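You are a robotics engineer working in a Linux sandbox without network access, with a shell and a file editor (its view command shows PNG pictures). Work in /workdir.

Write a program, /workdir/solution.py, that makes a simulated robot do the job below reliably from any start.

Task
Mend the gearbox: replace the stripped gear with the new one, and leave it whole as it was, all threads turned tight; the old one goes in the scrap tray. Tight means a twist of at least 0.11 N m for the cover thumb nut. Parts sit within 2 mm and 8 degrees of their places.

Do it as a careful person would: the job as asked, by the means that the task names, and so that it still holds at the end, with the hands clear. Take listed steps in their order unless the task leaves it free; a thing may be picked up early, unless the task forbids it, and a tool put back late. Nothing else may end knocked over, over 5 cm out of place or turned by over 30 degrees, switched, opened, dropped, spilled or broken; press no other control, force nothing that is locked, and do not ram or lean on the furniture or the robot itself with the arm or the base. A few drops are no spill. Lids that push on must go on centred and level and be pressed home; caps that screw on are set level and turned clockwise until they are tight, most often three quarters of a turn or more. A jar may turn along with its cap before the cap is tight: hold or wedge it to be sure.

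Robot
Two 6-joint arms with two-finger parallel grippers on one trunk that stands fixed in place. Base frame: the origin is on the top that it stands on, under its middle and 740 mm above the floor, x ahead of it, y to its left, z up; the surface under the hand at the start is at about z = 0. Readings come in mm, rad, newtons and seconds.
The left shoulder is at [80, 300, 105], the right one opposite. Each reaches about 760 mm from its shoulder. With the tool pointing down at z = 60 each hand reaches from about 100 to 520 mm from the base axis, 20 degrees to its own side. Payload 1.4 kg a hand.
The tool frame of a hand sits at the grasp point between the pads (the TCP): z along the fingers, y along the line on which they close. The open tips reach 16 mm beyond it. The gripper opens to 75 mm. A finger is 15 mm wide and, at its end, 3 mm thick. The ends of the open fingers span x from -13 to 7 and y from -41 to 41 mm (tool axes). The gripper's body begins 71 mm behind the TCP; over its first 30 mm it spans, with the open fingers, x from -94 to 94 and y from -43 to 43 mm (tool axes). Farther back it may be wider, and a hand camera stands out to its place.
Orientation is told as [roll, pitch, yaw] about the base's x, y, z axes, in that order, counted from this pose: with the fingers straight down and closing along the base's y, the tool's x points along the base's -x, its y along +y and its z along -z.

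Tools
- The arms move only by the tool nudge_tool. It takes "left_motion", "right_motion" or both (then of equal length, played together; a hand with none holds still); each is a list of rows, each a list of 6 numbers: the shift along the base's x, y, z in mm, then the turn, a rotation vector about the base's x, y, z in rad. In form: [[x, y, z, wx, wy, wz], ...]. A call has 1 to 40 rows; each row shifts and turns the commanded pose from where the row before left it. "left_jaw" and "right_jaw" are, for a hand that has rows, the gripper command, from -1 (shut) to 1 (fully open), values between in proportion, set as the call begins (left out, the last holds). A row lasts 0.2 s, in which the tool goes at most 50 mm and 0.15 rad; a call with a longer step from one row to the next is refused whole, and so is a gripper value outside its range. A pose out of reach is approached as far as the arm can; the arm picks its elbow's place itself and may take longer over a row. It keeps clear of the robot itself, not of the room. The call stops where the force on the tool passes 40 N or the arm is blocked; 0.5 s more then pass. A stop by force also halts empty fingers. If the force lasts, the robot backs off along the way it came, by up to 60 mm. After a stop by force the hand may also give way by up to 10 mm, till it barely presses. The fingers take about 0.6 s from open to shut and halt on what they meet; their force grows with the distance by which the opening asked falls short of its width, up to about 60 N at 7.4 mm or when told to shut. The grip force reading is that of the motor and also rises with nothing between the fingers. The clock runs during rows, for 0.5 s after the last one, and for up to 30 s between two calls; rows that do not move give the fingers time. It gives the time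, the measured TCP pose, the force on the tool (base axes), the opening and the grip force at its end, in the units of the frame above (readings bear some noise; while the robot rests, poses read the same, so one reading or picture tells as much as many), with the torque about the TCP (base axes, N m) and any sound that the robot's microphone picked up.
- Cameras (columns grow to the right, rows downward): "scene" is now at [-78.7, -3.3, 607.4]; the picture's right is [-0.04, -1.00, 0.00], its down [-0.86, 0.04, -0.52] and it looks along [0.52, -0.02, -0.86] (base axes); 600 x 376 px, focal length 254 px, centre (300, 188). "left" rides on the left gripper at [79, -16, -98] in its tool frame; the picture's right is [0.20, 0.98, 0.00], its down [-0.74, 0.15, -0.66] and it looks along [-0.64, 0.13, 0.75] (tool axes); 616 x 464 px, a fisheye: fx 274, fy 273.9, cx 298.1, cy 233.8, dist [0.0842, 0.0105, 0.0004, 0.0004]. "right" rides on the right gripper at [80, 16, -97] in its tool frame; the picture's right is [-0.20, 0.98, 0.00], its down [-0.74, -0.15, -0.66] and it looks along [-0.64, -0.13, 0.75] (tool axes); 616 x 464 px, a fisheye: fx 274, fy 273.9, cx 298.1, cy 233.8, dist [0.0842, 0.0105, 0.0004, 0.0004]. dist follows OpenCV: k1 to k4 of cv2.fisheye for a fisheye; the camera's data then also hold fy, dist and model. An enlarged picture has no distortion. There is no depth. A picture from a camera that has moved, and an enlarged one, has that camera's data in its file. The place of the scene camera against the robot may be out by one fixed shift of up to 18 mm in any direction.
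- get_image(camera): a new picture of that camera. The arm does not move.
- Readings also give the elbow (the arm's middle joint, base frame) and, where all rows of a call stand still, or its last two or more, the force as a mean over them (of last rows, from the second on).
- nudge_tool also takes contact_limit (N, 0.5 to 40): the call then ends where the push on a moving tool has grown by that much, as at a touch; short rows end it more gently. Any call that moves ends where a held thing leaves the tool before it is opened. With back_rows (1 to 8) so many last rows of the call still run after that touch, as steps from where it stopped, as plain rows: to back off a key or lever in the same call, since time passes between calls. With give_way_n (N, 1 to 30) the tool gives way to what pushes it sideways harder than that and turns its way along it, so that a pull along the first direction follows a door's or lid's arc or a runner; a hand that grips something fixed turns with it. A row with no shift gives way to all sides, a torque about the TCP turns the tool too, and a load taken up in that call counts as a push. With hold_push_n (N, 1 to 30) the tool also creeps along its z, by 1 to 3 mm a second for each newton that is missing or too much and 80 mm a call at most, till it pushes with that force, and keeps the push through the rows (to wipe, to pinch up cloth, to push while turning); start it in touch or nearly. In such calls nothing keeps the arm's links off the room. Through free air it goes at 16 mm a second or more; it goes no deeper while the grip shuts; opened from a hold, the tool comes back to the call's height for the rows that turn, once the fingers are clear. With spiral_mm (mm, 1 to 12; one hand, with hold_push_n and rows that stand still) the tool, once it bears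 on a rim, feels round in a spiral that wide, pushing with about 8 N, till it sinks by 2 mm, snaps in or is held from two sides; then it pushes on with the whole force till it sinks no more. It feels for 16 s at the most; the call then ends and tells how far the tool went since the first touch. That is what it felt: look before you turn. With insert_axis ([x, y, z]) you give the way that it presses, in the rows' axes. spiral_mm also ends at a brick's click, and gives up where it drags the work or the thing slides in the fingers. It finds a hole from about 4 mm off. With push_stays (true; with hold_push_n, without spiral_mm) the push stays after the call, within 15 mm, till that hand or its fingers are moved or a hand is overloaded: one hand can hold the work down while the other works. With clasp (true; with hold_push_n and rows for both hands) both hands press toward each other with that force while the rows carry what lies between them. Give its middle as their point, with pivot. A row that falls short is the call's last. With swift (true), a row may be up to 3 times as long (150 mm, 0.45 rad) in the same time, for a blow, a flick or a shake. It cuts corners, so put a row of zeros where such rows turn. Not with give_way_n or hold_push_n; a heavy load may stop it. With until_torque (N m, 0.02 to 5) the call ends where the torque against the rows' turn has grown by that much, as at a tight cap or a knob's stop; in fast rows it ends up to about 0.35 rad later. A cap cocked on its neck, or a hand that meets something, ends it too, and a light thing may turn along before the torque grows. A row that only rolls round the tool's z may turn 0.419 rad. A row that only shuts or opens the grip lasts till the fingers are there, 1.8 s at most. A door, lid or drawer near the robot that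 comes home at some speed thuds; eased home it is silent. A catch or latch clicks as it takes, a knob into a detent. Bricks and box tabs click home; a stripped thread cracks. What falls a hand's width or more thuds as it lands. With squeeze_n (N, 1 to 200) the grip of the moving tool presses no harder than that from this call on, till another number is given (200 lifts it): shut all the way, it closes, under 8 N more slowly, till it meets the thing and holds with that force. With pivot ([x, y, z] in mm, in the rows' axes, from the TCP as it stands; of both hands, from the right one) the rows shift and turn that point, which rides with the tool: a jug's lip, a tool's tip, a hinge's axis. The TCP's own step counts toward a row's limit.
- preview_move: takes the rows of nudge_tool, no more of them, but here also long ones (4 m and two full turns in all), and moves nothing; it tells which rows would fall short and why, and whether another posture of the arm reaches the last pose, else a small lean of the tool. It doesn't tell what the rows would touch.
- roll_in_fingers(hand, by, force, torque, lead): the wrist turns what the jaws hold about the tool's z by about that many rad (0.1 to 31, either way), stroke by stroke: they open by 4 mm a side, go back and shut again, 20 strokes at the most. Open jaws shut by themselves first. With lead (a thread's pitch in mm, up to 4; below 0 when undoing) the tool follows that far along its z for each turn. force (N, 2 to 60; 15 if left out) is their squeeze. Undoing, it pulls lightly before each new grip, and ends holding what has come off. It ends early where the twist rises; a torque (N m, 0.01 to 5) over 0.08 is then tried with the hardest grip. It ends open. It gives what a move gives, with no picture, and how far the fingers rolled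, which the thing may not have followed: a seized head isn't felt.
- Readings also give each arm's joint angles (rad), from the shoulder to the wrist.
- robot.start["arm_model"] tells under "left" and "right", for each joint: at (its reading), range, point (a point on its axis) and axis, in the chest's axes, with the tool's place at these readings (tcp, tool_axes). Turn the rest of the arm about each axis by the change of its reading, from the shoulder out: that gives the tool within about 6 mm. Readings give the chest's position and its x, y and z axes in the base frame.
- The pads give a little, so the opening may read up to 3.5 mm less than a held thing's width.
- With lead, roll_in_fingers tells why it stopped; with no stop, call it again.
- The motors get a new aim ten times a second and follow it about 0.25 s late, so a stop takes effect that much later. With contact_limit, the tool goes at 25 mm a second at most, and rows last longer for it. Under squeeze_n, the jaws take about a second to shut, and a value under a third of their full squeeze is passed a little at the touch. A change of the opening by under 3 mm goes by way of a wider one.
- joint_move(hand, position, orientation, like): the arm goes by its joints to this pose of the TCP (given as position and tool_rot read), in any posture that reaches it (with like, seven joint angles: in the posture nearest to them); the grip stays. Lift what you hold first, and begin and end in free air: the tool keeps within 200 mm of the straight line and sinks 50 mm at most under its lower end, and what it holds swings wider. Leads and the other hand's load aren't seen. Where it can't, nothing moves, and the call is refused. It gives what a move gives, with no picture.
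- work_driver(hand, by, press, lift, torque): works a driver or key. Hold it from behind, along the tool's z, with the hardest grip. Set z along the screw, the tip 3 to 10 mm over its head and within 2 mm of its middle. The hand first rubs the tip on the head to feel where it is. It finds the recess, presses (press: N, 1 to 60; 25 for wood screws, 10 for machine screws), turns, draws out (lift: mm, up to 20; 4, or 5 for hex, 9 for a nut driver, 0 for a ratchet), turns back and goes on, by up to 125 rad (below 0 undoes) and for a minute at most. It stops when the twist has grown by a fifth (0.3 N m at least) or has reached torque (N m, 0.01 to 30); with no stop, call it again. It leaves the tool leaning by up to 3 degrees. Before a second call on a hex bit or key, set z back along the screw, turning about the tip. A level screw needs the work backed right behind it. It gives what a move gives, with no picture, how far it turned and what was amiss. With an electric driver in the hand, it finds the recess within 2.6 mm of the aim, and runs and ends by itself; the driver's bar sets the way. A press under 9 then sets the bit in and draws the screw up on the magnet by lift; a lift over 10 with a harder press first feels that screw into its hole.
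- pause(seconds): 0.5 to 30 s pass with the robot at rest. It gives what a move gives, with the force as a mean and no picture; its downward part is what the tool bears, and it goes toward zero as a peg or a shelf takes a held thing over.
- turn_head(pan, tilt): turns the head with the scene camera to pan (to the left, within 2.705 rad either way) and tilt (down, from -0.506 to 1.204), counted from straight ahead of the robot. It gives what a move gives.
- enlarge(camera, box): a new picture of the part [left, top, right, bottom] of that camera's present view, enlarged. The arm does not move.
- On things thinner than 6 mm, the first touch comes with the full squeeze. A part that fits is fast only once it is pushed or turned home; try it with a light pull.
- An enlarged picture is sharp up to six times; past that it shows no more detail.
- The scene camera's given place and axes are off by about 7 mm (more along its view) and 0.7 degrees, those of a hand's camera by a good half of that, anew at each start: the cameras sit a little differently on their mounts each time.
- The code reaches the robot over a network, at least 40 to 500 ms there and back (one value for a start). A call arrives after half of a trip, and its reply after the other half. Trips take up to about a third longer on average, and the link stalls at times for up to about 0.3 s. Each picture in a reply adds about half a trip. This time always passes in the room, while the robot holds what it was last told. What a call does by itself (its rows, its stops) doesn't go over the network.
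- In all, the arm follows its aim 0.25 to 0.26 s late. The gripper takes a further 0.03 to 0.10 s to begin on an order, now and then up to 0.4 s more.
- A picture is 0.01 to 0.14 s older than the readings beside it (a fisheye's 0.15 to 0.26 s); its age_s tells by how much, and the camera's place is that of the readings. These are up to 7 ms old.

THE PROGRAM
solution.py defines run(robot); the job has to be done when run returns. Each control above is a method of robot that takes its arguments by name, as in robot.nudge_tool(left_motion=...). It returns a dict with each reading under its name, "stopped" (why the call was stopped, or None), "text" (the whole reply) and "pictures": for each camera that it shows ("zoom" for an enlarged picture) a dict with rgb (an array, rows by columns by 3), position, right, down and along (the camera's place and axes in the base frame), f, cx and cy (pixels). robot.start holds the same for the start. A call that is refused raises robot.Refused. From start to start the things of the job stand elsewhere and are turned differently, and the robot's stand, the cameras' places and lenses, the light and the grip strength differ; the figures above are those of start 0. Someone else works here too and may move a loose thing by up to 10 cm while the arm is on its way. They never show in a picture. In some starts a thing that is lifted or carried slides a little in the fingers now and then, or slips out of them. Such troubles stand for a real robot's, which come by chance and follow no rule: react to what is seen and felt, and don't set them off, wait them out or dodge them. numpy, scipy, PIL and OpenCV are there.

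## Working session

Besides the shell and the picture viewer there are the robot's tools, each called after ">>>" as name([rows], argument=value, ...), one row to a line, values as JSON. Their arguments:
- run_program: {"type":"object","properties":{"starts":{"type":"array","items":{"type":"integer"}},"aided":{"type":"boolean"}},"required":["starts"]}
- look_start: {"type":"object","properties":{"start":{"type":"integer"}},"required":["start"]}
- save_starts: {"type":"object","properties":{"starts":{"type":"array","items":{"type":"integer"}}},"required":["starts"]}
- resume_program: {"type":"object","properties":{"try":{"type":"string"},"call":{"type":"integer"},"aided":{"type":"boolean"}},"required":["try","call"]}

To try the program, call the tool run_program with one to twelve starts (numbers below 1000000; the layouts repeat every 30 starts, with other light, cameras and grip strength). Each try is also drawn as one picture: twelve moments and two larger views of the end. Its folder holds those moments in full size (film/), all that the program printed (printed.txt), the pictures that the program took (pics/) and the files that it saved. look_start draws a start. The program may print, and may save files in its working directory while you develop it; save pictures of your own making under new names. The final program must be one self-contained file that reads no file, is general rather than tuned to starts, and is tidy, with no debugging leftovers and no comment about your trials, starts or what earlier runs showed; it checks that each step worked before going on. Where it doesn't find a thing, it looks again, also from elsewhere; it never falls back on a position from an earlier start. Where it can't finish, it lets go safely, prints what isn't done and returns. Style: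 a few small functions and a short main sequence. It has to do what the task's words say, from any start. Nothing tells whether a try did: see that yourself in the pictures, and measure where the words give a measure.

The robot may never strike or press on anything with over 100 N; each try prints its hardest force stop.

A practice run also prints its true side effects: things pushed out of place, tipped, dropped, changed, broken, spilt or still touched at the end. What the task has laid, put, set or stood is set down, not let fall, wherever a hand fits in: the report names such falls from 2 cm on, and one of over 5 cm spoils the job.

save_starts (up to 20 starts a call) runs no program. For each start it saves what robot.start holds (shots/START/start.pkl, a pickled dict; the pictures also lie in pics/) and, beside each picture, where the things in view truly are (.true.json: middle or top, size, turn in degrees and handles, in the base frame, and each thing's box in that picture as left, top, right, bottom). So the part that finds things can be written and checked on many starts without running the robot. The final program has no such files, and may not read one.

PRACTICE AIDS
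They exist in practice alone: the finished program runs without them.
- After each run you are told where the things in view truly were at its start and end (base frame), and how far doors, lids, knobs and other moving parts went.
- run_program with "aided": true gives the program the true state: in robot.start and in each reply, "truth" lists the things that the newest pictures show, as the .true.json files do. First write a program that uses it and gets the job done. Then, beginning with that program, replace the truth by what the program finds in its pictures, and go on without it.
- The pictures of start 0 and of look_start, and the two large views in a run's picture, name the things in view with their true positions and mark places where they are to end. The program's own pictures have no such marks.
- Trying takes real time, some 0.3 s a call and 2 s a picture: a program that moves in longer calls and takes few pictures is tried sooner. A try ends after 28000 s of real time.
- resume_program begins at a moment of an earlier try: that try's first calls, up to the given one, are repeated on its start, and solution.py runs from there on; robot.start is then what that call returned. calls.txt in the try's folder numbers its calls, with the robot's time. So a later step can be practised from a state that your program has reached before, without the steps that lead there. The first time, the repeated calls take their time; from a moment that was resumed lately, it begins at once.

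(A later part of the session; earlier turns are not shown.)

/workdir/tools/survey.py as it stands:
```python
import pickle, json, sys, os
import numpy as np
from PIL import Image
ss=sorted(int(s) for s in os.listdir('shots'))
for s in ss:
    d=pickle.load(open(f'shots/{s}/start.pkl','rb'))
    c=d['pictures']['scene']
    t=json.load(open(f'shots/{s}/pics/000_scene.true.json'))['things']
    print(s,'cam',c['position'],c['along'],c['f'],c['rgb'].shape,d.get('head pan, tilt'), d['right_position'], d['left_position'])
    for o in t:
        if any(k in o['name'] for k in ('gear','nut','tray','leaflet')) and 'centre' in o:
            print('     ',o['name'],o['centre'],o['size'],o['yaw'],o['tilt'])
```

```bash
cd /workdir; python3 tools/survey.py | sed -n '/^20 cam/,$p'; python3 - <<'E'
from PIL import Image, ImageDraw
for k in range(3):
    im=Image.new('RGB',(1800,376*4))
    for i in range(12):
        s=k*12+i
        if s>=30: break
        a=Image.open(f'shots/{s}/pics/000_scene.png').convert('RGB')
        ImageDraw.Draw(a).text((5,5),str(s),fill=(255,0,0))
        im.paste(a,((i%3)*600,(i//3)*376))
    im.save(f'view/scenes{k}.png')
E
```

```text
20 cam [132.6 196.8 944. ] [ 0.2075 -0.3651 -0.9076] 516.5 (376, 600, 3) None [396.7, -295.3, 119.2] [396.1, 294.6, 112.8]
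      new gear [371.0, -202.0, 7.0] [25.0, 25.0, 14.0] 117.0 0
      steel output gear [337.0, -128.0, 73.0] [25.0, 25.0, 27.0] -90.0 0
      gear cover [337.0, -108.0, 64.0] [98.0, 38.0, 34.0] -90.0 0
      cover thumb nut [337.0, -66.0, 87.0] [16.0, 16.0, 14.0] -90.0 0
      cover thumb nut [337.0, -150.0, 87.0] [16.0, 16.0, 14.0] -90.0 0
      spare gear block [397.0, 52.0, 12.0] [50.0, 50.0, 24.0] -90.0 0
      scrap tray [228.0, -107.0, 11.0] [96.0, 76.0, 22.0] 67.0 0
21 cam [-44.6 504.6 726.4] [ 0.3817 -0.6698 -0.637 ] 501.7 (376, 600, 3) None [396.9, -295.7, 119.9] [396.9, 295.3, 112.8]
      new gear [251.0, -220.0, 7.0] [25.0, 25.0, 14.0] 30.0 0
      steel output gear [337.0, -228.0, 73.0] [25.0, 25.0, 27.0] -90.0 0
      gear cover [337.0, -208.0, 64.0] [98.0, 38.0, 34.0] -90.0 0
      cover thumb nut [337.0, -166.0, 87.0] [16.0, 16.0, 14.0] -90.0 0
      cover thumb nut [337.0, -250.0, 87.0] [16.0, 16.0, 14.0] -90.0 0
      scrap tray [280.0, -356.0, 11.0] [96.0, 76.0, 22.0] -39.0 0
      servo leaflet [590.0, -117.0, 133.0] [420.0, 193.0, 265.0] -95.0 0
22 cam [ 29.3 385.1 879. ] [ 0.2424 -0.576  -0.7807] 516.5 (376, 600, 3) None [398.0, -296.0, 119.1] [396.6, 295.2, 113.3]
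      new gear [332.0, 66.0, 7.0] [25.0, 25.0, 14.0] -117.0 0
      steel output gear [287.0, -178.0, 73.0] [25.0, 25.0, 27.0] -90.0 0
      gear cover [287.0, -158.0, 64.0] [98.0, 38.0, 34.0] -90.0 0
      cover thumb nut [287.0, -116.0, 87.0] [16.0, 16.0, 14.0] -90.0 0
      cover thumb nut [287.0, -200.0, 87.0] [16.0, 16.0, 14.0] -90.0 0
      scrap tray [324.0, -303.0, 11.0] [96.0, 76.0, 22.0] -75.0 0
      servo leaflet [555.0, -229.0, 133.0] [420.0, 193.0, 265.0] -98.0 0
23 cam [ 17.9 384.8 841.3] [ 0.3429 -0.5603 -0.754 ] 516.5 (376, 600, 3) None [399.5, -295.3, 119.4] [396.6, 295.5, 111.3]
      new gear [255.0, -46.0, 7.0] [25.0, 25.0, 14.0] -114.0 0
      steel output gear [337.0, -128.0, 73.0] [25.0, 25.0, 27.0] -90.0 0
      gear cover [337.0, -108.0, 64.0] [98.0, 38.0, 34.0] -90.0 0
      cover thumb nut [337.0, -66.0, 87.0] [16.0, 16.0, 14.0] -90.0 0
      cover thumb nut [337.0, -150.0, 87.0] [16.0, 16.0, 14.0] -90.0 0
      scrap tray [357.0, -338.0, 11.0] [96.0, 76.0, 22.0] -120.0 0
      spare gear block [397.0, 52.0, 12.0] [50.0, 50.0, 24.0] -90.0 0
24 cam [ 56.3 -11.2 990.2] [ 0.2379 -0.0058 -0.9713] 516.5 (376, 600, 3) None [399.1, -294.9, 118.8] [394.3, 295.1, 113.0]
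      new gear [211.0, -133.0, 7.0] [25.0, 25.0, 14.0] 103.0 0
      steel output gear [287.0, -178.0, 73.0] [25.0, 25.0, 27.0] -90.0 0
      gear cover [287.0, -158.0, 64.0] [98.0, 38.0, 34.0] -90.0 0
      cover thumb nut [287.0, -116.0, 87.0] [16.0, 16.0, 14.0] -90.0 0
      cover thumb nut [287.0, -200.0, 87.0] [16.0, 16.0, 14.0] -90.0 0
      scrap tray [399.0, -204.0, 11.0] [96.0, 76.0, 22.0] -148.0 0
      servo leaflet [590.0, -139.0, 133.0] [420.0, 193.0, 265.0] -91.0 0
25 cam [-32.6 415.  791.3] [ 0.4117 -0.6352 -0.6534] 516.5 (376, 600, 3) None [397.2, -295.4, 125.6] [395.7, 295.0, 119.6]
      new gear [254.0, -167.0, 7.0] [25.0, 25.0, 14.0] -35.0 0
      steel output gear [337.0, -128.0, 73.0] [25.0, 25.0, 27.0] -90.0 0
      gear cover [337.0, -108.0, 64.0] [98.0, 38.0, 34.0] -90.0 0
      cover thumb nut [337.0, -66.0, 87.0] [16.0, 16.0, 14.0] -90.0 0
      cover thumb nut [337.0, -150.0, 87.0] [16.0, 16.0, 14.0] -90.0 0
      scrap tray [362.0, -308.0, 11.0] [96.0, 76.0, 22.0] -70.0 0
      spare gear block [397.0, 52.0, 12.0] [50.0, 50.0, 24.0] -90.0 0
      servo leaflet [627.0, -98.0, 133.0] [420.0, 193.0, 265.0] -88.0 0
26 cam [-35.  406.3 800.8] [ 0.4338 -0.6082 -0.6647] 516.5 (376, 600, 3) None [397.1, -295.7, 119.0] [398.2, 295.6, 114.4]
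      new gear [448.0, 79.0, 7.0] [25.0, 25.0, 14.0] -45.0 0
      steel output gear [337.0, -128.0, 73.0] [25.0, 25.0, 27.0] -90.0 0
      gear cover [337.0, -108.0, 64.0] [98.0, 38.0, 34.0] -90.0 0
      cover thumb nut [337.0, -66.0, 87.0] [16.0, 16.0, 14.0] -90.0 0
      cover thumb nut [337.0, -150.0, 87.0] [16.0, 16.0, 14.0] -90.0 0
      scrap tray [389.0, -275.0, 11.0] [96.0, 76.0, 22.0] -129.0 0
      spare gear block [397.0, 52.0, 12.0] [50.0, 50.0, 24.0] -90.0 0
      servo leaflet [635.0, -105.0, 133.0] [420.0, 193.0, 265.0] -91.0 0
27 cam [-72.4 437.5 787.7] [ 0.3848 -0.649  -0.6563] 516.5 (376, 600, 3) None [398.9, -295.3, 118.5] [393.0, 295.4, 112.8]
      new gear [427.0, 121.0, 7.0] [25.0, 25.0, 14.0] -153.0 0
      steel output gear [337.0, -128.0, 73.0] [25.0, 25.0, 27.0] -90.0 0
      gear cover [337.0, -108.0, 64.0] [98.0, 38.0, 34.0] -90.0 0
      cover thumb nut [337.0, -66.0, 87.0] [16.0, 16.0, 14.0] -90.0 0
      cover thumb nut [337.0, -150.0, 87.0] [16.0, 16.0, 14.0] -90.0 0
      scrap tray [194.0, -207.0, 11.0] [96.0, 76.0, 22.0] 127.0 0
      spare gear block [397.0, 52.0, 12.0] [50.0, 50.0, 24.0] -90.0 0
      servo leaflet [606.0, -56.0, 133.0] [420.0, 193.0, 265.0] -93.0 0
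28 cam [-304.6  572.6 1016.3] [ 0.5281 -0.5133 -0.6765] 516.5 (376, 600, 3) None [397.0, -295.3, 118.6] [395.5, 295.3, 112.7]
      new gear [469.0, 32.0, 7.0] [25.0, 25.0, 14.0] -97.0 0
      steel output gear [337.0, -178.0, 73.0] [25.0, 25.0, 27.0] -90.0 0
      gear cover [337.0, -158.0, 64.0] [98.0, 38.0, 34.0] -90.0 0
      cover thumb nut [337.0, -116.0, 87.0] [16.0, 16.0, 14.0] -90.0 0
      cover thumb nut [337.0, -200.0, 87.0] [16.0, 16.0, 14.0] -90.0 0
      scrap tray [440.0, -300.0, 11.0] [96.0, 76.0, 22.0] 150.0 0
      servo leaflet [641.0, -151.0, 133.0] [420.0, 193.0, 265.0] -88.0 0
29 cam [-33.5 410.9 838.7] [ 0.3586 -0.5723 -0.7375] 516.5 (376, 600, 3) None [399.5, -295.7, 127.1] [395.8, 295.3, 124.3]
      new gear [304.0, 76.0, 7.0] [25.0, 25.0, 14.0] -34.0 0
      steel output gear [337.0, -128.0, 73.0] [25.0, 25.0, 27.0] -90.0 0
      gear cover [337.0, -108.0, 64.0] [98.0, 38.0, 34.0] -90.0 0
      cover thumb nut [337.0, -66.0, 87.0] [16.0, 16.0, 14.0] -90.0 0
      cover thumb nut [337.0, -150.0, 87.0] [16.0, 16.0, 14.0] -90.0 0
      scrap tray [447.0, -233.0, 11.0] [96.0, 76.0, 22.0] -123.0 0
      servo leaflet [643.0, -214.0, 133.0] [420.0, 193.0, 265.0] -90.0 0
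      spare gear block [397.0, 52.0, 12.0] [50.0, 50.0, 24.0] -90.0 0
```

View /workdir/view/scenes0.png

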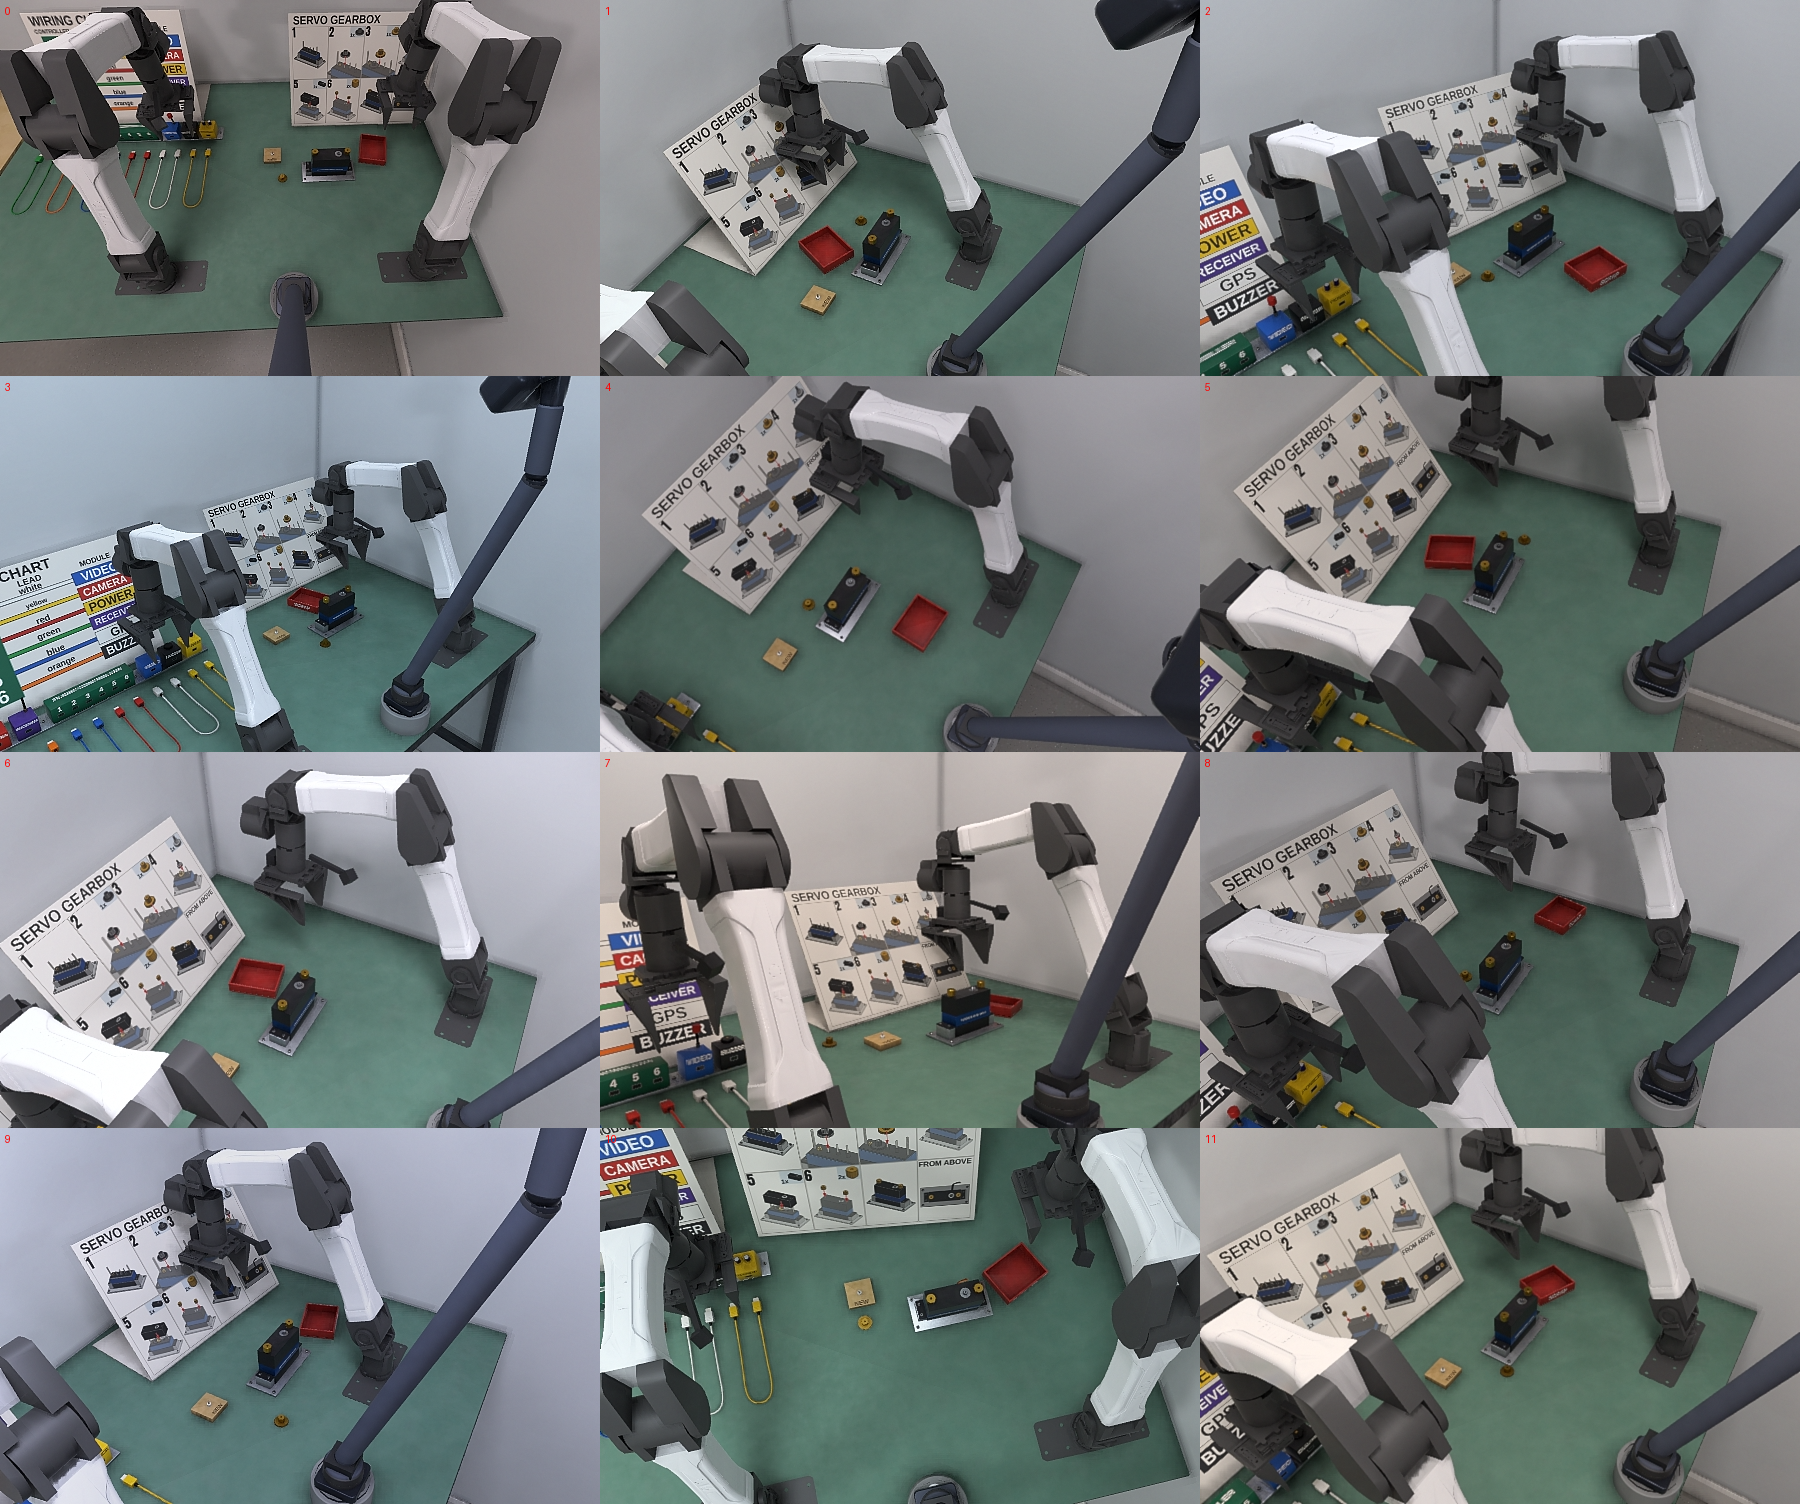

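```bash
cd /workdir; cat > solution.py <<'E'
import numpy as np
def run(robot):
    print([m for m in dir(robot) if not m.startswith('_')])
    r=robot.enlarge(camera='scene', box=[670-600,195-0,900-600,195+170]) if False else None
    r=robot.enlarge(camera='scene', box=[0,60,260,290])
    print(r['text'])
    for b in ([0,160,140,300],[70,100,210,220],[130,60,270,180],[70,200,210,320],[130,130,270,250],[220,190,360,310]):
        r=robot.enlarge(camera='scene', box=b)
    print({k:{a:(b if a!='rgb' else b.shape) for a,b in v.items()} for k,v in r['pictures'].items()})
    r=robot.nudge_tool(right_motion=[[-5,20,10,0,0,0]]*8+[[0,0,0,0,0,0]]*2)
    print(r['text'])
    print(r.keys(), r['pictures'].keys())
    print(r.get('truth'))
E
```

```text
(no output)
```

>>> run_program(starts=[6], aided=true)

```text
start 6: the program ran to its end; ended at 4 s after 8 calls; force stops 0; side effects: none; picture: runs/004_start6/film.png
truly, at the start (base frame, mm): new gear middle [433.0, 112.0, 7.0], turned -20.0 degrees; steel output gear middle [337.0, -128.0, 73.0], turned -90.0 degrees; gear cover middle [337.0, -108.0, 64.0], turned -90.0 degrees; cover thumb nut middle [337.0, -66.0, 87.0], turned -90.0 degrees; cover thumb nut middle [337.0, -150.0, 87.0], turned -90.0 degrees; scrap tray top [452.0, -164.0, 4.0], turned 15.0 degrees; yellow signal plug middle [415.0, 289.0, 5.0], turned -90.0 degrees; white signal plug middle [415.0, 335.0, 5.0], turned -90.0 degrees; yellow signal plug middle [415.0, 245.0, 5.0], turned -90.0 degrees; white signal plug middle [415.0, 379.0, 5.0], turned -90.0 degrees; yellow signal lead middle [314.0, 267.0, 2.0]; white signal lead middle [314.0, 357.0, 2.0]; red signal plug middle [415.0, 425.0, 5.0], turned -90.0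 degrees; scrap tray middle [452.0, -164.0, 11.0], turned 15.0 degrees; spare gear block middle [397.0, 52.0, 12.0], turned -90.0 degrees; wiring chart middle [646.0, 492.0, 133.0], turned -90.0 degrees
truly, at the end (base frame, mm): new gear middle [433.0, 112.0, 7.0], turned -20.0 degrees; steel output gear middle [337.0, -128.0, 73.0], turned -90.0 degrees; gear cover middle [337.0, -108.0, 64.0], turned -90.0 degrees; cover thumb nut middle [337.0, -66.0, 87.0], turned -90.0 degrees; cover thumb nut middle [337.0, -150.0, 87.0], turned -90.0 degrees; scrap tray top [452.0, -164.0, 4.0], turned 15.0 degrees; yellow signal plug middle [415.0, 289.0, 5.0], turned -90.0 degrees; white signal plug middle [415.0, 335.0, 5.0], turned -90.0 degrees; yellow signal plug middle [415.0, 245.0, 5.0], turned -90.0 degrees; white signal plug middle [415.0, 379.0, 5.0], turned -90.0 degrees; yellow signal lead middle [314.0, 267.0, 2.0]; white signal lead middle [314.0, 357.0, 2.0]; scrap tray middle [452.0, -164.0, 11.0], turned 15.0 degrees; red signal plug middle [415.0, 425.0, 5.0], turned -90.0 degrees; spare gear block middle [397.0, 52.0, 12.0], turned -90.0 degrees; servo leaflet middle [633.0, -54.0, 133.0], turned -87.0 degrees
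r_force', 'right_joint angles', 'right_elbow', 'right hand out of reach, approached as far as the arm can', "right joints allow a turn about the tool's z of", 'chest position', 'chest axes', 'truth', 'pictures']) dict_keys([])
[{'name': 'new gear', 'centre': [433.0, 112.0, 7.0], 'size': [25.0, 25.0, 14.0], 'yaw': -20.0, 'tilt': 0, 'foot_top_z': [0.0, 14.0]}, {'name': 'steel output gear', 'centre': [337.0, -128.0, 73.0], 'size': [25.0, 25.0, 27.0], 'yaw': -90.0, 'tilt': 0, 'foot_top_z': [59.0, 86.0]}, {'name': 'gear cover', 'centre': [337.0, -108.0, 64.0], 'size': [98.0, 38.0, 34.0], 'yaw': -90.0, 'tilt': 0, 'foot_top_z': [47.0, 80.0]}, {'name': 'cover thumb nut', 'centre': [337.0, -66.0, 87.0], 'size': [16.0, 16.0, 14.0], 'yaw': -90.0, 'tilt': 0, 'foot_top_z': [80.0, 94.0]}, {'name': 'cover thumb nut', 'centre': [337.0, -150.0, 87.0], 'size': [16.0, 16.0, 14.0], 'yaw': -90.0, 'tilt': 0, 'foot_top_z': [80.0, 94.0]}, {'name': 'scrap tray', 'top': [452.0, -164.0, 4.0], 'size': [86.0, 66.0], 'yaw': 15.0}, {'name': 'yellow signal plug', 'centre': [415.0, 289.0, 5.0], 'size': [14.0, 10.0, 34.0], 'yaw': -90.0, 'tilt': 90, 'foot_top_z': [0.0, 10.0]}, {'name': 'white signal plug', 'centre': [415.0, 335.0, 5.0], 'size': [14.0, 10.0, 34.0], 'yaw': -90.0, 'tilt': 90, 'foot_top_z': [0.0, 10.0]}, {'name': 'yellow signal plug', 'centre': [415.0, 245.0, 5.0], 'size': [14.0, 10.0, 34.0], 'yaw': -90.0, 'tilt': 90, 'foot_top_z': [0.0, 10.0]}, {'name': 'white signal plug', 'centre': [415.0, 379.0, 5.0], 'size': [14.0, 10.0, 34.0], 'yaw': -90.0, 'tilt': 90, 'foot_top_z': [0.0, 10.0]}, {'name': 'yellow signal lead', 'centre': [314.0, 267.0, 2.0], 'corners': [[246.0, 284.0, 2.0], [246.0, 250.0, 2.0], [399.0, 245.0, 5.0], [399.0, 289.0, 5.0]], 'top_z': 5.0}, {'name': 'white signal lead', 'centre':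 [314.0, 357.0, 2.0], 'corners': [[246.0, 374.0, 2.0], [246.0, 340.0, 2.0], [399.0, 335.0, 5.0], [399.0, 379.0, 5.0]], 'top_z': 5.0}, {'name': 'scrap tray', 'centre': [452.0, -164.0, 11.0], 'size': [96.0, 76.0, 22.0], 'yaw': 15.0, 'tilt': 0, 'foot_top_z': [0.0, 22.0]}, {'name': 'red signal plug', 'centre': [415.0, 425.0, 5.0], 'size': [14.0, 10.0, 34.0], 'yaw': -90.0, 'tilt': 90, 'foot_top_z': [0.0, 10.0]}, {'name': 'spare gear block', 'centre': [397.0, 52.0, 12.0], 'size': [50.0, 50.0, 24.0], 'yaw': -90.0, 'tilt': 0, 'foot_top_z': [0.0, 24.0]}, {'name': 'servo leaflet', 'centre': [633.0, -54.0, 133.0], 'size': [420.0, 193.0, 265.0], 'yaw': -87.0, 'tilt': 0, 'foot_top_z': [0.0, 265.0]}]
```

```bash
cd /workdir; ls -R runs/004_start6; cut -c1-400 runs/004_start6/printed.txt | head -70; cat runs/004_start6/calls.txt
```

```text
runs/004_start6:
calls.txt
film
film.png
pics
printed.txt
solution.py

runs/004_start6/film:
00_0s.png
01_0s.png
02_0s.png
03_0s.png
04_0s.png
05_0s.png
06_4s.png
07_4s.png
08_4s.png
09_4s.png
10_4s.png
11_4s.png

runs/004_start6/pics:
000_left.json
000_left.png
000_right.json
000_right.png
000_scene.json
000_scene.png
001_zoom.json
001_zoom.png
002_zoom.json
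002_zoom.png
003_zoom.json
003_zoom.png
004_zoom.json
004_zoom.png
005_zoom.json
005_zoom.png
006_zoom.json
006_zoom.png
007_zoom.json
007_zoom.png
['Refused', 'start']
1.63 times; it has an f, cx and cy of its own
{'zoom': {'position': array([ 45.6, 439.6, 768.8]), 'right': array([-0.8832, -0.4689,  0.    ]), 'down': array([-0.3166,  0.5963, -0.7377]), 'along': array([ 0.3459, -0.6515, -0.6752]), 'f': 1618.4, 'cx': 331.3, 'cy': -6.3, 'age_s': 0.023, 'rgb': (376, 600, 3)}}
time_s: 3.8
left_position: [397.6, 294.5, 112.8]
left_tool_rot: [-0.009, 0.014, 0.002]
left_force: [0.3, -0.3, -0.5]
left_torque: [0.03, 0.0, 0.04]
left_finger_gap: 75.3
left_gripper_force: 0.0
left_joint angles: [0.01, 0.442, 0.0, 1.333, 1.379, 1.562, 0.012]
left_elbow: [193.6, 297.6, 344.1]
right_position: [381.3, -235.4, 142.7]
right_tool_rot: [0.002, 0.051, 0.002]
right_force: [0.8, -0.3, -2.6]
right_torque: [0.0, -0.02, 0.01]
right_finger_gap: 75.2
right_gripper_force: 0.1
right_joint angles: [0.171, 0.443, 0.0, 1.22, 1.527, 1.56, 0.169]
right_elbow: [190.9, -278.1, 345.8]
right hand out of reach, approached as far as the arm can: row 4 (row 4: joint 4 at its end (1 is at the shoulder); short by 20.0 mm and 0.0 rad)
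right joints allow a turn about the tool's z of: [1.92, -2.269]
chest position: [-0.1, 0.1, 104.9]
chest axes: [[1.0, 0.0, 0.0], [0.0, 1.0, 0.0], [0.0, 0.0, 1.0]]
dict_keys(['stopped', 'text', 'time_s', 'left_position', 'left_tool_rot', 'left_force', 'left_torque', 'left_finger_gap', 'left_gripper_force', 'left_joint angles', 'left_elbow', 'right_position', 'right_tool_rot', 'right_force', 'right_torque', 'right_finger_gap', 'right_gripper_force', 'right_joint angles', 'right_elbow', 'right hand out of reach, approached as far as the arm can', "right joints
[{'name': 'new gear', 'centre': [433.0, 112.0, 7.0], 'size': [25.0, 25.0, 14.0], 'yaw': -20.0, 'tilt': 0, 'foot_top_z': [0.0, 14.0]}, {'name': 'steel output gear', 'centre': [337.0, -128.0, 73.0], 'size': [25.0, 25.0, 27.0], 'yaw': -90.0, 'tilt': 0, 'foot_top_z': [59.0, 86.0]}, {'name': 'gear cover', 'centre': [337.0, -108.0, 64.0], 'size': [98.0, 38.0, 34.0], 'yaw': -90.0, 'tilt': 0, 'foot_top_z'
1 0.2 s enlarge
2 0.5 s enlarge
3 0.8 s enlarge
4 1.2 s enlarge
5 1.5 s enlarge
6 1.9 s enlarge
7 2.2 s enlarge
8 3.8 s nudge_tool
```

```bash
cd /workdir; cat > tools/mont.py <<'E'
import sys
from PIL import Image, ImageDraw
def mont(files,out,cols=3,scale=1.0,crop=None):
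    ims=[Image.open(f).convert('RGB') for f in files]
    if crop: ims=[i.crop(crop) for i in ims]
    if scale!=1: ims=[i.resize((int(i.width*scale),int(i.height*scale)),Image.LANCZOS) for i in ims]
    w=max(i.width for i in ims);h=max(i.height for i in ims)
    rows=(len(ims)+cols-1)//cols
    m=Image.new('RGB',(w*min(cols,len(ims)),h*rows))
    for k,(i,f) in enumerate(zip(ims,files)):
        ImageDraw.Draw(i).text((3,3),f.split('/')[-1],fill=(255,0,0))
        m.paste(i,((k%cols)*w,(k//cols)*h))
    m.save(out)
if __name__=='__main__':
    mont(sys.argv[4:],sys.argv[1],int(sys.argv[2]),float(sys.argv[3]))
E
python3 tools/mont.py view/a.png 3 1 runs/004_start6/pics/00[2-7]_zoom.png
```

```text
(no output)
```

View /workdir/view/a.png

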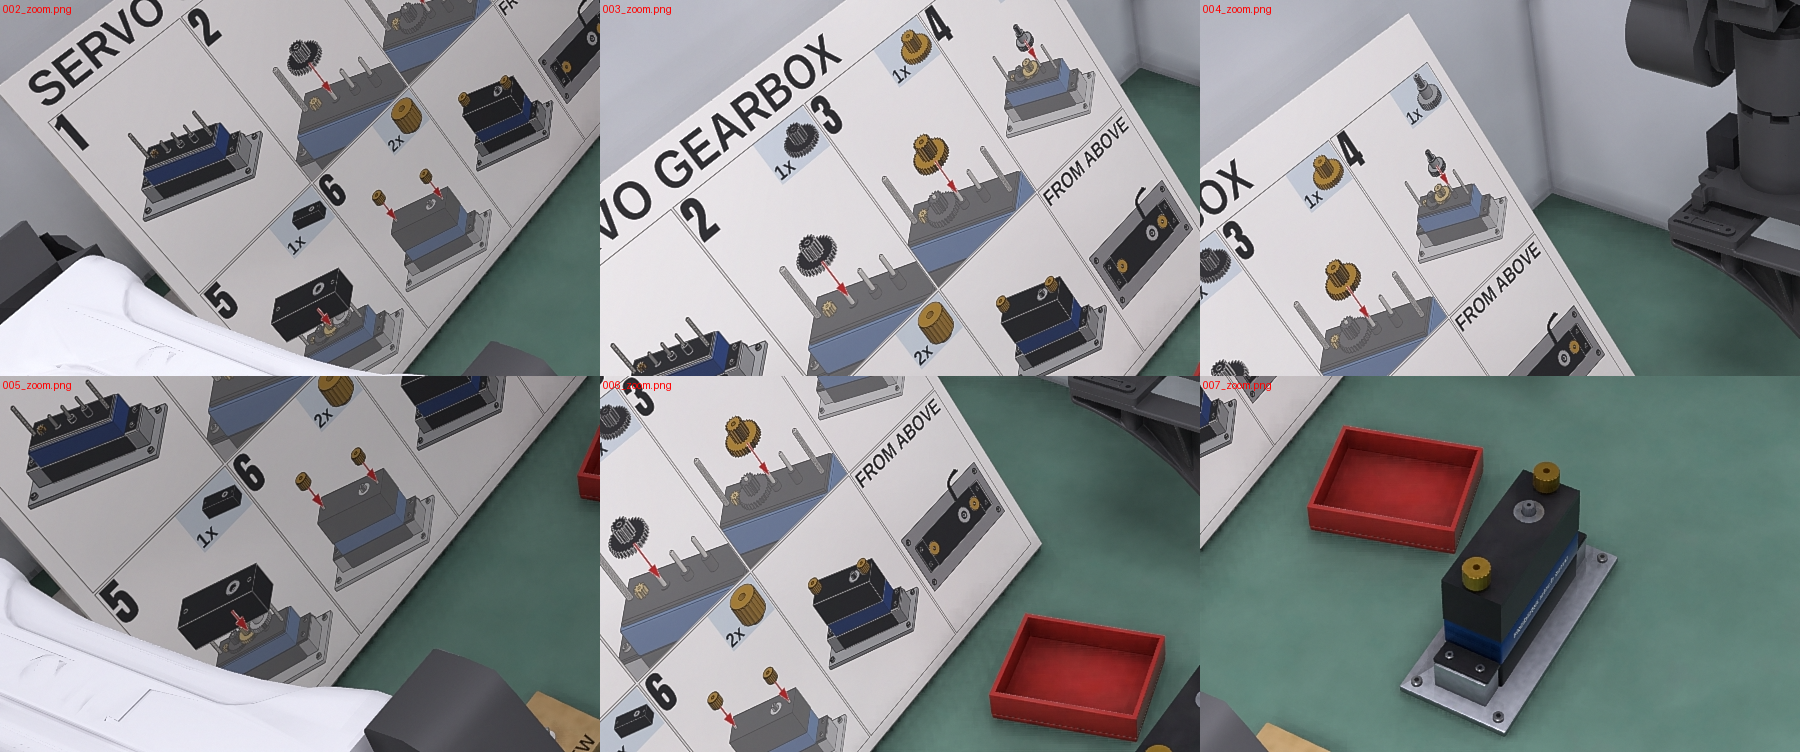

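```bash
cd /workdir; cat > tools/kin.py <<'E'
import numpy as np, pickle
from scipy.spatial.transform import Rotation as Rot
R0=np.diag([-1.,1,-1])
class Kin:
    def __init__(s,start,hand):
        m=start['arm_model'][hand]; idx=[0,1,3,4,5,6]
        s.q0=np.array(m['at'])[idx]; s.rng=np.array(m['range'])[idx]
        c=np.array(start['chest position'])
        s.p=np.array(m['point'])[idx]+c; s.a=np.array(m['axis'])[idx]; s.a/=np.linalg.norm(s.a,axis=1)[:,None]
        s.tcp=np.array(m['tcp'])+c; s.R=np.array(m['tool_axes']).T
    def fk(s,q,jac=False):
        R=np.eye(3);t=np.zeros(3);ax=[];pt=[]
        for i in range(6):
            ax.append(R@s.a[i]);pt.append(R@s.p[i]+t)
            Ri=Rot.from_rotvec(s.a[i]*(q[i]-s.q0[i])).as_matrix()
            t=t+R@(s.p[i]-Ri@s.p[i]);R=R@Ri
        P=R@s.tcp+t
        if jac: return P,R@s.R,np.array([np.r_[np.cross(a,P-p),a] for a,p in zip(ax,pt)]).T
        return P,R@s.R
    def ik(s,P,R,q=None):
        q=s.q0.copy() if q is None else q.copy()
        for _ in range(60):
            p,r,J=s.fk(q,True)
            e=np.r_[P-p,200*Rot.from_matrix(R@r.T).as_rotvec()]
            if np.linalg.norm(e)<.01: break
            J=J*np.r_[1,1,1,200,200,200][:,None]
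            dq=np.linalg.solve(J.T@J+25*np.eye(6),J.T@e)
            q+=dq*min(1,.4/np.abs(dq).max())
        return q,np.linalg.norm(e),min((q-s.rng[:,0]).min(),(s.rng[:,1]-q).min())
if __name__=='__main__':
    np.set_printoptions(precision=2,suppress=True,linewidth=200)
    d=pickle.load(open('shots/0/start.pkl','rb'))
    k=Kin(d,'right')
    print(k.R, Rot.from_euler('xyz',d['right_tool_rot']).as_matrix()@R0)
    print('axis6 in tool',k.R.T@(k.p[5]-k.tcp),k.R.T@k.a[5],'j5',k.R.T@(k.p[4]-k.tcp),'j4',k.R.T@(k.p[3]-k.tcp))
    for yaw in (0,45,90,-45,-90):
      print('yaw rel',yaw)
      for r in (100,150,200,250,300,350,400,450,500):
        zs=[]
        for z in range(0,260,10):
            q,e,m=k.ik(np.array([60+r,-300,z]),Rot.from_euler('z',yaw,degrees=True).as_matrix()@R0)
            if e<.5 and m>0: zs.append(z)
        print('  r',r,(min(zs),max(zs)) if zs else None, end=';')
      print()
E
python3 tools/kin.py
```

```text
[[-1.    0.   -0.03]
 [ 0.    1.    0.01]
 [ 0.03  0.01 -1.  ]] [[-1.    0.   -0.03]
 [ 0.    1.    0.01]
 [ 0.03  0.01 -1.  ]]
axis6 in tool [ -44.02    0.02 -130.99] [0. 0. 1.] j5 [ -83.51    0.5  -166.28] j4 [ -44.02    0.65 -240.25]
yaw rel 0
  r 100 (0, 140);  r 150 (0, 160);  r 200 (0, 170);  r 250 (0, 170);  r 300 (0, 160);  r 350 (0, 140);  r 400 (0, 110);  r 450 (0, 50);  r 500 None;
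yaw rel 45
  r 100 (0, 140);  r 150 (0, 160);  r 200 (0, 170);  r 250 (0, 170);  r 300 (0, 170);  r 350 (0, 150);  r 400 (0, 120);  r 450 (0, 60);  r 500 None;
yaw rel 90
  r 100 (0, 120);  r 150 (0, 150);  r 200 (0, 170);  r 250 (0, 170);  r 300 (0, 170);  r 350 (0, 160);  r 400 (0, 140);  r 450 (0, 100);  r 500 (0, 30);
yaw rel -45
  r 100 (0, 140);  r 150 (0, 160);  r 200 (0, 170);  r 250 (0, 170);  r 300 (0, 170);  r 350 (0, 150);  r 400 (0, 120);  r 450 (0, 60);  r 500 None;
yaw rel -90
  r 100 (0, 120);  r 150 (0, 150);  r 200 (0, 170);  r 250 (0, 170);  r 300 (0, 170);  r 350 (0, 160);  r 400 (0, 140);  r 450 (0, 100);  r 500 (0, 30);
```

```bash
cd /workdir; cat > tools/lib0.py <<'E'
import numpy as np, pickle, cv2
from scipy.spatial.transform import Rotation as Rot
np.set_printoptions(precision=2,suppress=True,linewidth=200)
R0=np.diag([-1.,1,-1])
def tool_R(yaw,pitch=0,roll=0):
    return Rot.from_euler('xyz',[roll,pitch,yaw],degrees=True).as_matrix()@R0
LOG=[]
class Arm:
    def __init__(s,robot,hand):
        s.robot=robot;s.hand=hand;s.read(robot.start)
    def read(s,r):
        s.r=r;h=s.hand
        s.p=np.array(r[h+'_position']);s.R=Rot.from_euler('xyz',r[h+'_tool_rot']).as_matrix()@R0
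        s.f=np.array(r[h+'_force']);s.gap=r[h+'_finger_gap']
        LOG.append({k:v for k,v in r.items()})
        return r
    def show(s,tag=''):
        r=s.r;h=s.hand
        std=('stopped','text','time_s','truth','pictures','chest position','chest axes','head pan, tilt','arm_model')
        ex={k:v for k,v in r.items() if k not in std and not k.startswith(('left_','right_')) and 'joints allow' not in k}
        print(tag,'t',r['time_s'],s.p,np.degrees(r[h+'_tool_rot']),'F',s.f,'T',r[h+'_torque'],'gap',s.gap,r[h+'_gripper_force'],r['stopped'] or '',ex or '')
    def rows(s,rows,jaw=None,**kw):
        a={s.hand+'_motion':[[float(x) for x in r] for r in rows]}
        if jaw is not None:a[s.hand+'_jaw']=jaw
        return s.read(s.robot.nudge_tool(**a,**kw))
    def by(s,d,w=(0,0,0),step=25,rest=1,**kw):
        d=np.array(d,float);w=np.array(w,float)
        n=int(max(1,np.ceil(np.linalg.norm(d)/step),np.ceil(np.linalg.norm(w)/.12)))
        return s.rows([np.r_[d,w]/n]*n+[np.zeros(6)]*rest,**kw)
    def to(s,p,R=None,**kw):
        w=np.zeros(3) if R is None else Rot.from_matrix(R@s.R.T).as_rotvec()
        return s.by(np.array(p)-s.p,w,**kw)
    def pic(s):
        return s.read(s.robot.get_image(camera=s.hand))['pictures'][s.hand]
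    def zoom(s,box):
        return s.read(s.robot.enlarge(camera=s.hand,box=box))['pictures']['zoom']
def truth(r,name):
    return [np.array(t['centre']) for t in r['truth'] if t['name']==name and 'centre' in t]
def dump():
    pickle.dump(LOG,open('log.pkl','wb'))
E
cat > exp.py <<'E'
def run(robot):
    a=Arm(robot,'right');a.show()
    a.to([337,-200,145],tool_R(90));a.show('to')
    for i in range(2):
        a.to([337,-200,145],tool_R(90));a.show('again')
    a.pic()
    for i in range(3):
        a.by([0,0,0]);a.show('zero')
    for ax in range(3):
        for sg in (1,-1):
            for i in range(5):
                d=np.zeros(3);d[ax]=sg*(1 if ax<2 else -1)
                a.by(d);a.show(f'by {d}')
    a.to([337,-128,130],tool_R(90));a.show('to')
    a.pic();a.zoom([154,0,462,232])
    a.to([337,-150,118],tool_R(90));a.show('to')
    a.pic();a.zoom([220,110,380,230])
    a.by([0,0,0],jaw=-0.5,rest=4);a.show('jaw')
    a.pic()
    a.by([0,0,0],jaw=-1,rest=4);a.show('jaw')
    a.pic();a.zoom([220,110,380,230])
    a.by([0,0,0],jaw=1,rest=4);a.show('jaw')
    a.to([337,-128,135],tool_R(90));a.show('to')
    a.to([337,-108,130],tool_R(0));a.show('to')
    a.pic();a.zoom([154,80,462,312])
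    a.to([337,-108,130],tool_R(45));a.show('to')
    a.pic();a.zoom([154,80,462,312])
    dump()
E
cat tools/lib0.py exp.py > solution.py
```

```text
(no output)
```

>>> run_program(starts=[0])

```text
start 0: the program crashed; ended at 7 s after 4 calls; force stops 0; side effects: none; picture: runs/005_start0/film.png
truly, at the start (base frame, mm): new gear middle [318.0, 23.0, 7.0], turned -5.0 degrees; steel output gear middle [337.0, -128.0, 73.0], turned -90.0 degrees; gear cover middle [337.0, -108.0, 64.0], turned -90.0 degrees; cover thumb nut middle [337.0, -66.0, 87.0], turned -90.0 degrees; cover thumb nut middle [337.0, -150.0, 87.0], turned -90.0 degrees; scrap tray top [404.0, -248.0, 4.0], turned -12.0 degrees; yellow signal plug middle [415.0, 289.0, 5.0], turned -90.0 degrees; white signal plug middle [415.0, 335.0, 5.0], turned -90.0 degrees; yellow signal plug middle [415.0, 245.0, 5.0], turned -90.0 degrees; scrap tray middle [404.0, -248.0, 11.0], turned -12.0 degrees; white signal plug middle [415.0, 379.0, 5.0], turned -90.0 degrees; yellow signal lead middle [314.0, 267.0, 2.0]; white signal lead middle [314.0, 357.0, 2.0]; red signal plug middle [415.0, 425.0, 5.0], turned -90.0 degrees; servo leaflet middle [610.0, -220.0, 133.0], turned -91.0 degrees; spare gear block middle [397.0, 52.0, 12.0], turned -90.0 degrees
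truly, at the end (base frame, mm): new gear middle [318.0, 23.0, 7.0], turned -5.0 degrees; steel output gear middle [337.0, -128.0, 73.0], turned -90.0 degrees; gear cover middle [337.0, -108.0, 64.0], turned -90.0 degrees; cover thumb nut middle [337.0, -66.0, 87.0], turned -90.0 degrees; cover thumb nut middle [337.0, -150.0, 87.0], turned -90.0 degrees; scrap tray top [404.0, -248.0, 4.0], turned -12.0 degrees; yellow signal plug middle [415.0, 289.0, 5.0], turned -90.0 degrees; white signal plug middle [415.0, 335.0, 5.0], turned -90.0 degrees; yellow signal plug middle [415.0, 245.0, 5.0], turned -90.0 degrees; white signal plug middle [415.0, 379.0, 5.0], turned -90.0 degrees; yellow signal lead middle [314.0, 267.0, 2.0]; white signal lead middle [314.0, 357.0, 2.0]; scrap tray middle [404.0, -248.0, 11.0], turned -12.0 degrees; red signal plug middle [415.0, 425.0, 5.0], turned -90.0 degrees; spare gear block middle [397.0, 52.0, 12.0], turned -90.0 degrees; servo leaflet middle [610.0, -220.0, 133.0], turned -91.0 degrees
 t 0.0 [ 397.2 -295.3  119. ] [ 0.4   1.78 -0.17] F [0.3 0.3 0.3] T [0.0, -0.01, -0.04] gap 75.0 0.1  
to t 3.7 [ 339.3 -198.   144.2] [ 0.4  -0.29 89.09] F [4.1 1.4 0.8] T [0.05, 0.0, -0.06] gap 75.0 0.2  
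again t 5.0 [ 336.5 -199.9  145.5] [ 0.23  0.   90.18] F [3.8 0.3 2.2] T [0.06, 0.0, -0.06] gap 75.0 0.0  
again t 6.2 [ 335.3 -200.8  144.9] [ 0.29  0.17 90.18] F [3.8 1.2 1.6] T [0.03, 0.04, 0.0] gap 75.0 0.1  
Traceback (most recent call last):
  File "solution.py", line 46, in run
    a.pic()
    ~~~~~^^
  File "solution.py", line 34, in pic
    return s.read(s.robot.get_image(camera=s.hand))['pictures'][s.hand]
           ~~~~~~^^^^^^^^^^^^^^^^^^^^^^^^^^^^^^^^^^
  File "solution.py", line 13, in read
    s.p=np.array(r[h+'_position']);s.R=Rot.from_euler('xyz',r[h+'_tool_rot']).as_matrix()@R0
                 ~^^^^^^^^^^^^^^^
KeyError: 'right_position'
```

```bash
cd /workdir; python3 - <<'E'
s=open('tools/lib0.py').read()
s=s.replace("""        s.r=r;h=s.hand
        s.p=""","""        h=s.hand
        if h+'_position' not in r:
            LOG.append(r);return r
        s.r=r
        s.p=""")
open('tools/lib0.py','w').write(s)
E
cat tools/lib0.py exp.py > solution.py
```

```text
(no output)
```

>>> run_program(starts=[0], aided=true)

```text
start 0: the program ran to its end; ended at 71 s after 56 calls; force stops 0; side effects: none; picture: runs/006_start0/film.png
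truly, at the start (base frame, mm): new gear middle [318.0, 23.0, 7.0], turned -5.0 degrees; steel output gear middle [337.0, -128.0, 73.0], turned -90.0 degrees; gear cover middle [337.0, -108.0, 64.0], turned -90.0 degrees; cover thumb nut middle [337.0, -66.0, 87.0], turned -90.0 degrees; cover thumb nut middle [337.0, -150.0, 87.0], turned -90.0 degrees; scrap tray top [404.0, -248.0, 4.0], turned -12.0 degrees; yellow signal plug middle [415.0, 289.0, 5.0], turned -90.0 degrees; white signal plug middle [415.0, 335.0, 5.0], turned -90.0 degrees; yellow signal plug middle [415.0, 245.0, 5.0], turned -90.0 degrees; scrap tray middle [404.0, -248.0, 11.0], turned -12.0 degrees; white signal plug middle [415.0, 379.0, 5.0], turned -90.0 degrees; yellow signal lead middle [314.0, 267.0, 2.0]; white signal lead middle [314.0, 357.0, 2.0]; red signal plug middle [415.0, 425.0, 5.0], turned -90.0 degrees; servo leaflet middle [610.0, -220.0, 133.0], turned -91.0 degrees; spare gear block middle [397.0, 52.0, 12.0], turned -90.0 degrees
truly, at the end (base frame, mm): new gear middle [318.0, 23.0, 7.0], turned -5.0 degrees; steel output gear middle [337.0, -128.0, 73.0], turned -90.0 degrees; gear cover middle [337.0, -108.0, 64.0], turned -90.0 degrees; cover thumb nut middle [337.0, -66.0, 87.0], turned -90.0 degrees; cover thumb nut middle [337.0, -150.0, 87.0], turned -90.0 degrees; scrap tray top [404.0, -248.0, 4.0], turned -12.0 degrees; yellow signal plug middle [415.0, 289.0, 5.0], turned -90.0 degrees; white signal plug middle [415.0, 335.0, 5.0], turned -90.0 degrees; yellow signal plug middle [415.0, 245.0, 5.0], turned -90.0 degrees; white signal plug middle [415.0, 379.0, 5.0], turned -90.0 degrees; yellow signal lead middle [314.0, 267.0, 2.0]; white signal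 lead middle [314.0, 357.0, 2.0]; red signal plug middle [415.0, 425.0, 5.0], turned -90.0 degrees; scrap tray middle [404.0, -248.0, 11.0], turned -12.0 degrees; spare gear block middle [397.0, 52.0, 12.0], turned -90.0 degrees; servo leaflet middle [610.0, -220.0, 133.0], turned -91.0 degrees
144.6] [ 0.11  0.   90.81] F [3.1 0.8 0.1] T [0.02, 0.01, 0.03] gap 75.0 0.1  
by [ 0. -1.  0.] t 32.9 [ 335.9 -197.9  144.6] [ 0.11  0.   90.81] F [2.7 1.2 1.8] T [0.06, 0.04, -0.01] gap 75.0 0.0  
by [ 0. -1.  0.] t 34.1 [ 335.9 -198.3  144.9] [ 0.17  0.   90.7 ] F [2.2 0.6 0.2] T [0.02, 0.04, -0.02] gap 75.0 0.0  
by [ 0. -1.  0.] t 35.3 [ 336.  -198.8  144.5] [ 0.17  0.11 90.58] F [2.5 2.7 2.3] T [0.01, 0.03, -0.01] gap 75.0 0.0  
by [ 0.  0. -1.] t 36.5 [ 336.1 -199.2  144.4] [ 0.17  0.11 90.58] F [2.5 2.2 2.5] T [0.01, 0.04, -0.07] gap 75.0 0.0  
by [ 0.  0. -1.] t 37.9 [ 336.2 -199.1  144.2] [ 0.17  0.11 90.58] F [2.8 1.2 1.5] T [0.03, 0.02, -0.05] gap 75.0 0.0  
by [ 0.  0. -1.] t 39.3 [ 335.3 -199.5  143.2] [ 0.4   0.17 90.58] F [3.2 1.2 1.2] T [0.02, 0.06, -0.02] gap 75.0 0.2  
by [ 0.  0. -1.] t 40.5 [ 335.3 -199.8  142.2] [ 0.4   0.17 90.58] F [3.8 3.1 2.8] T [0.06, 0.05, -0.02] gap 75.0 0.1  
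by [ 0.  0. -1.] t 41.8 [ 335.4 -199.7  140.9] [ 0.4   0.17 90.58] F [3.1 2.2 2.2] T [0.01, 0.08, -0.04] gap 75.0 0.0  
by [0. 0. 1.] t 43.0 [ 335.3 -199.8  140.9] [ 0.4   0.17 90.58] F [2.4 1.1 1. ] T [0.06, 0.08, -0.04] gap 75.0 0.1  
by [0. 0. 1.] t 44.3 [ 335.3 -199.9  140.9] [ 0.4   0.17 90.58] F [1.6 2.  0. ] T [0.04, 0.02, -0.02] gap 75.0 0.0  
by [0. 0. 1.] t 45.5 [ 335.2 -199.6  141. ] [ 0.4   0.17 90.58] F [ 0.7  1.5 -0.3] T [0.02, 0.03, 0.0] gap 75.0 0.0  
by [0. 0. 1.] t 46.7 [ 335.1 -199.7  141.1] [ 0.4   0.17 90.58] F [ 0.5  0.2 -1.4] T [0.05, -0.01, -0.01] gap 75.0 0.1  
by [0. 0. 1.] t 48.0 [ 335.  -199.7  141.2] [ 0.52  0.17 90.58] F [-1.2 -0.9 -2.8] T [0.09, -0.02, -0.01] gap 75.0 0.0  
to t 49.6 [ 334.6 -131.7  134.6] [-0.4   0.11 90.64] F [-3.5 -3.8 -2.7] T [0.03, 0.07, 0.03] gap 75.0 0.0  
to t 51.8 [ 339.  -146.1  115.4] [ 0.29  0.57 89.5 ] F [6.2 5.2 3.4] T [-0.02, 0.04, -0.09] gap 75.0 0.0  
jaw t 55.0 [ 338.9 -146.7  116. ] [ 0.11  0.4  89.73] F [ 2.3  2.4 -0.3] T [-0.06, 0.0, -0.03] gap 18.4 0.0  
jaw t 57.5 [ 338.9 -146.9  116. ] [ 0.11  0.4  89.73] F [3.  3.  1.4] T [-0.04, 0.05, -0.03] gap 0.0 46.0  
jaw t 60.8 [ 338.9 -147.1  116. ] [ 0.11  0.4  89.61] F [1.4 2.5 0.1] T [-0.02, -0.01, -0.04] gap 74.6 0.1  
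to t 62.2 [ 339.7 -131.   137.9] [-1.03 -0.52 90.3 ] F [-3.8 -4.7 -2.9] T [-0.02, -0.08, 0.05] gap 74.6 0.1  
to t 66.0 [ 336.4 -107.1  127.3] [-0.11  0.4   0.29] F [2.1 1.7 1.2] T [-0.07, 0.02, 0.05] gap 74.6 0.1  
to t 69.5 [ 338.1 -108.9  133.3] [ 0.4  -0.4  43.72] F [-2.4 -2.8 -2. ] T [-0.02, 0.0, -0.05] gap 74.6 0.0
```

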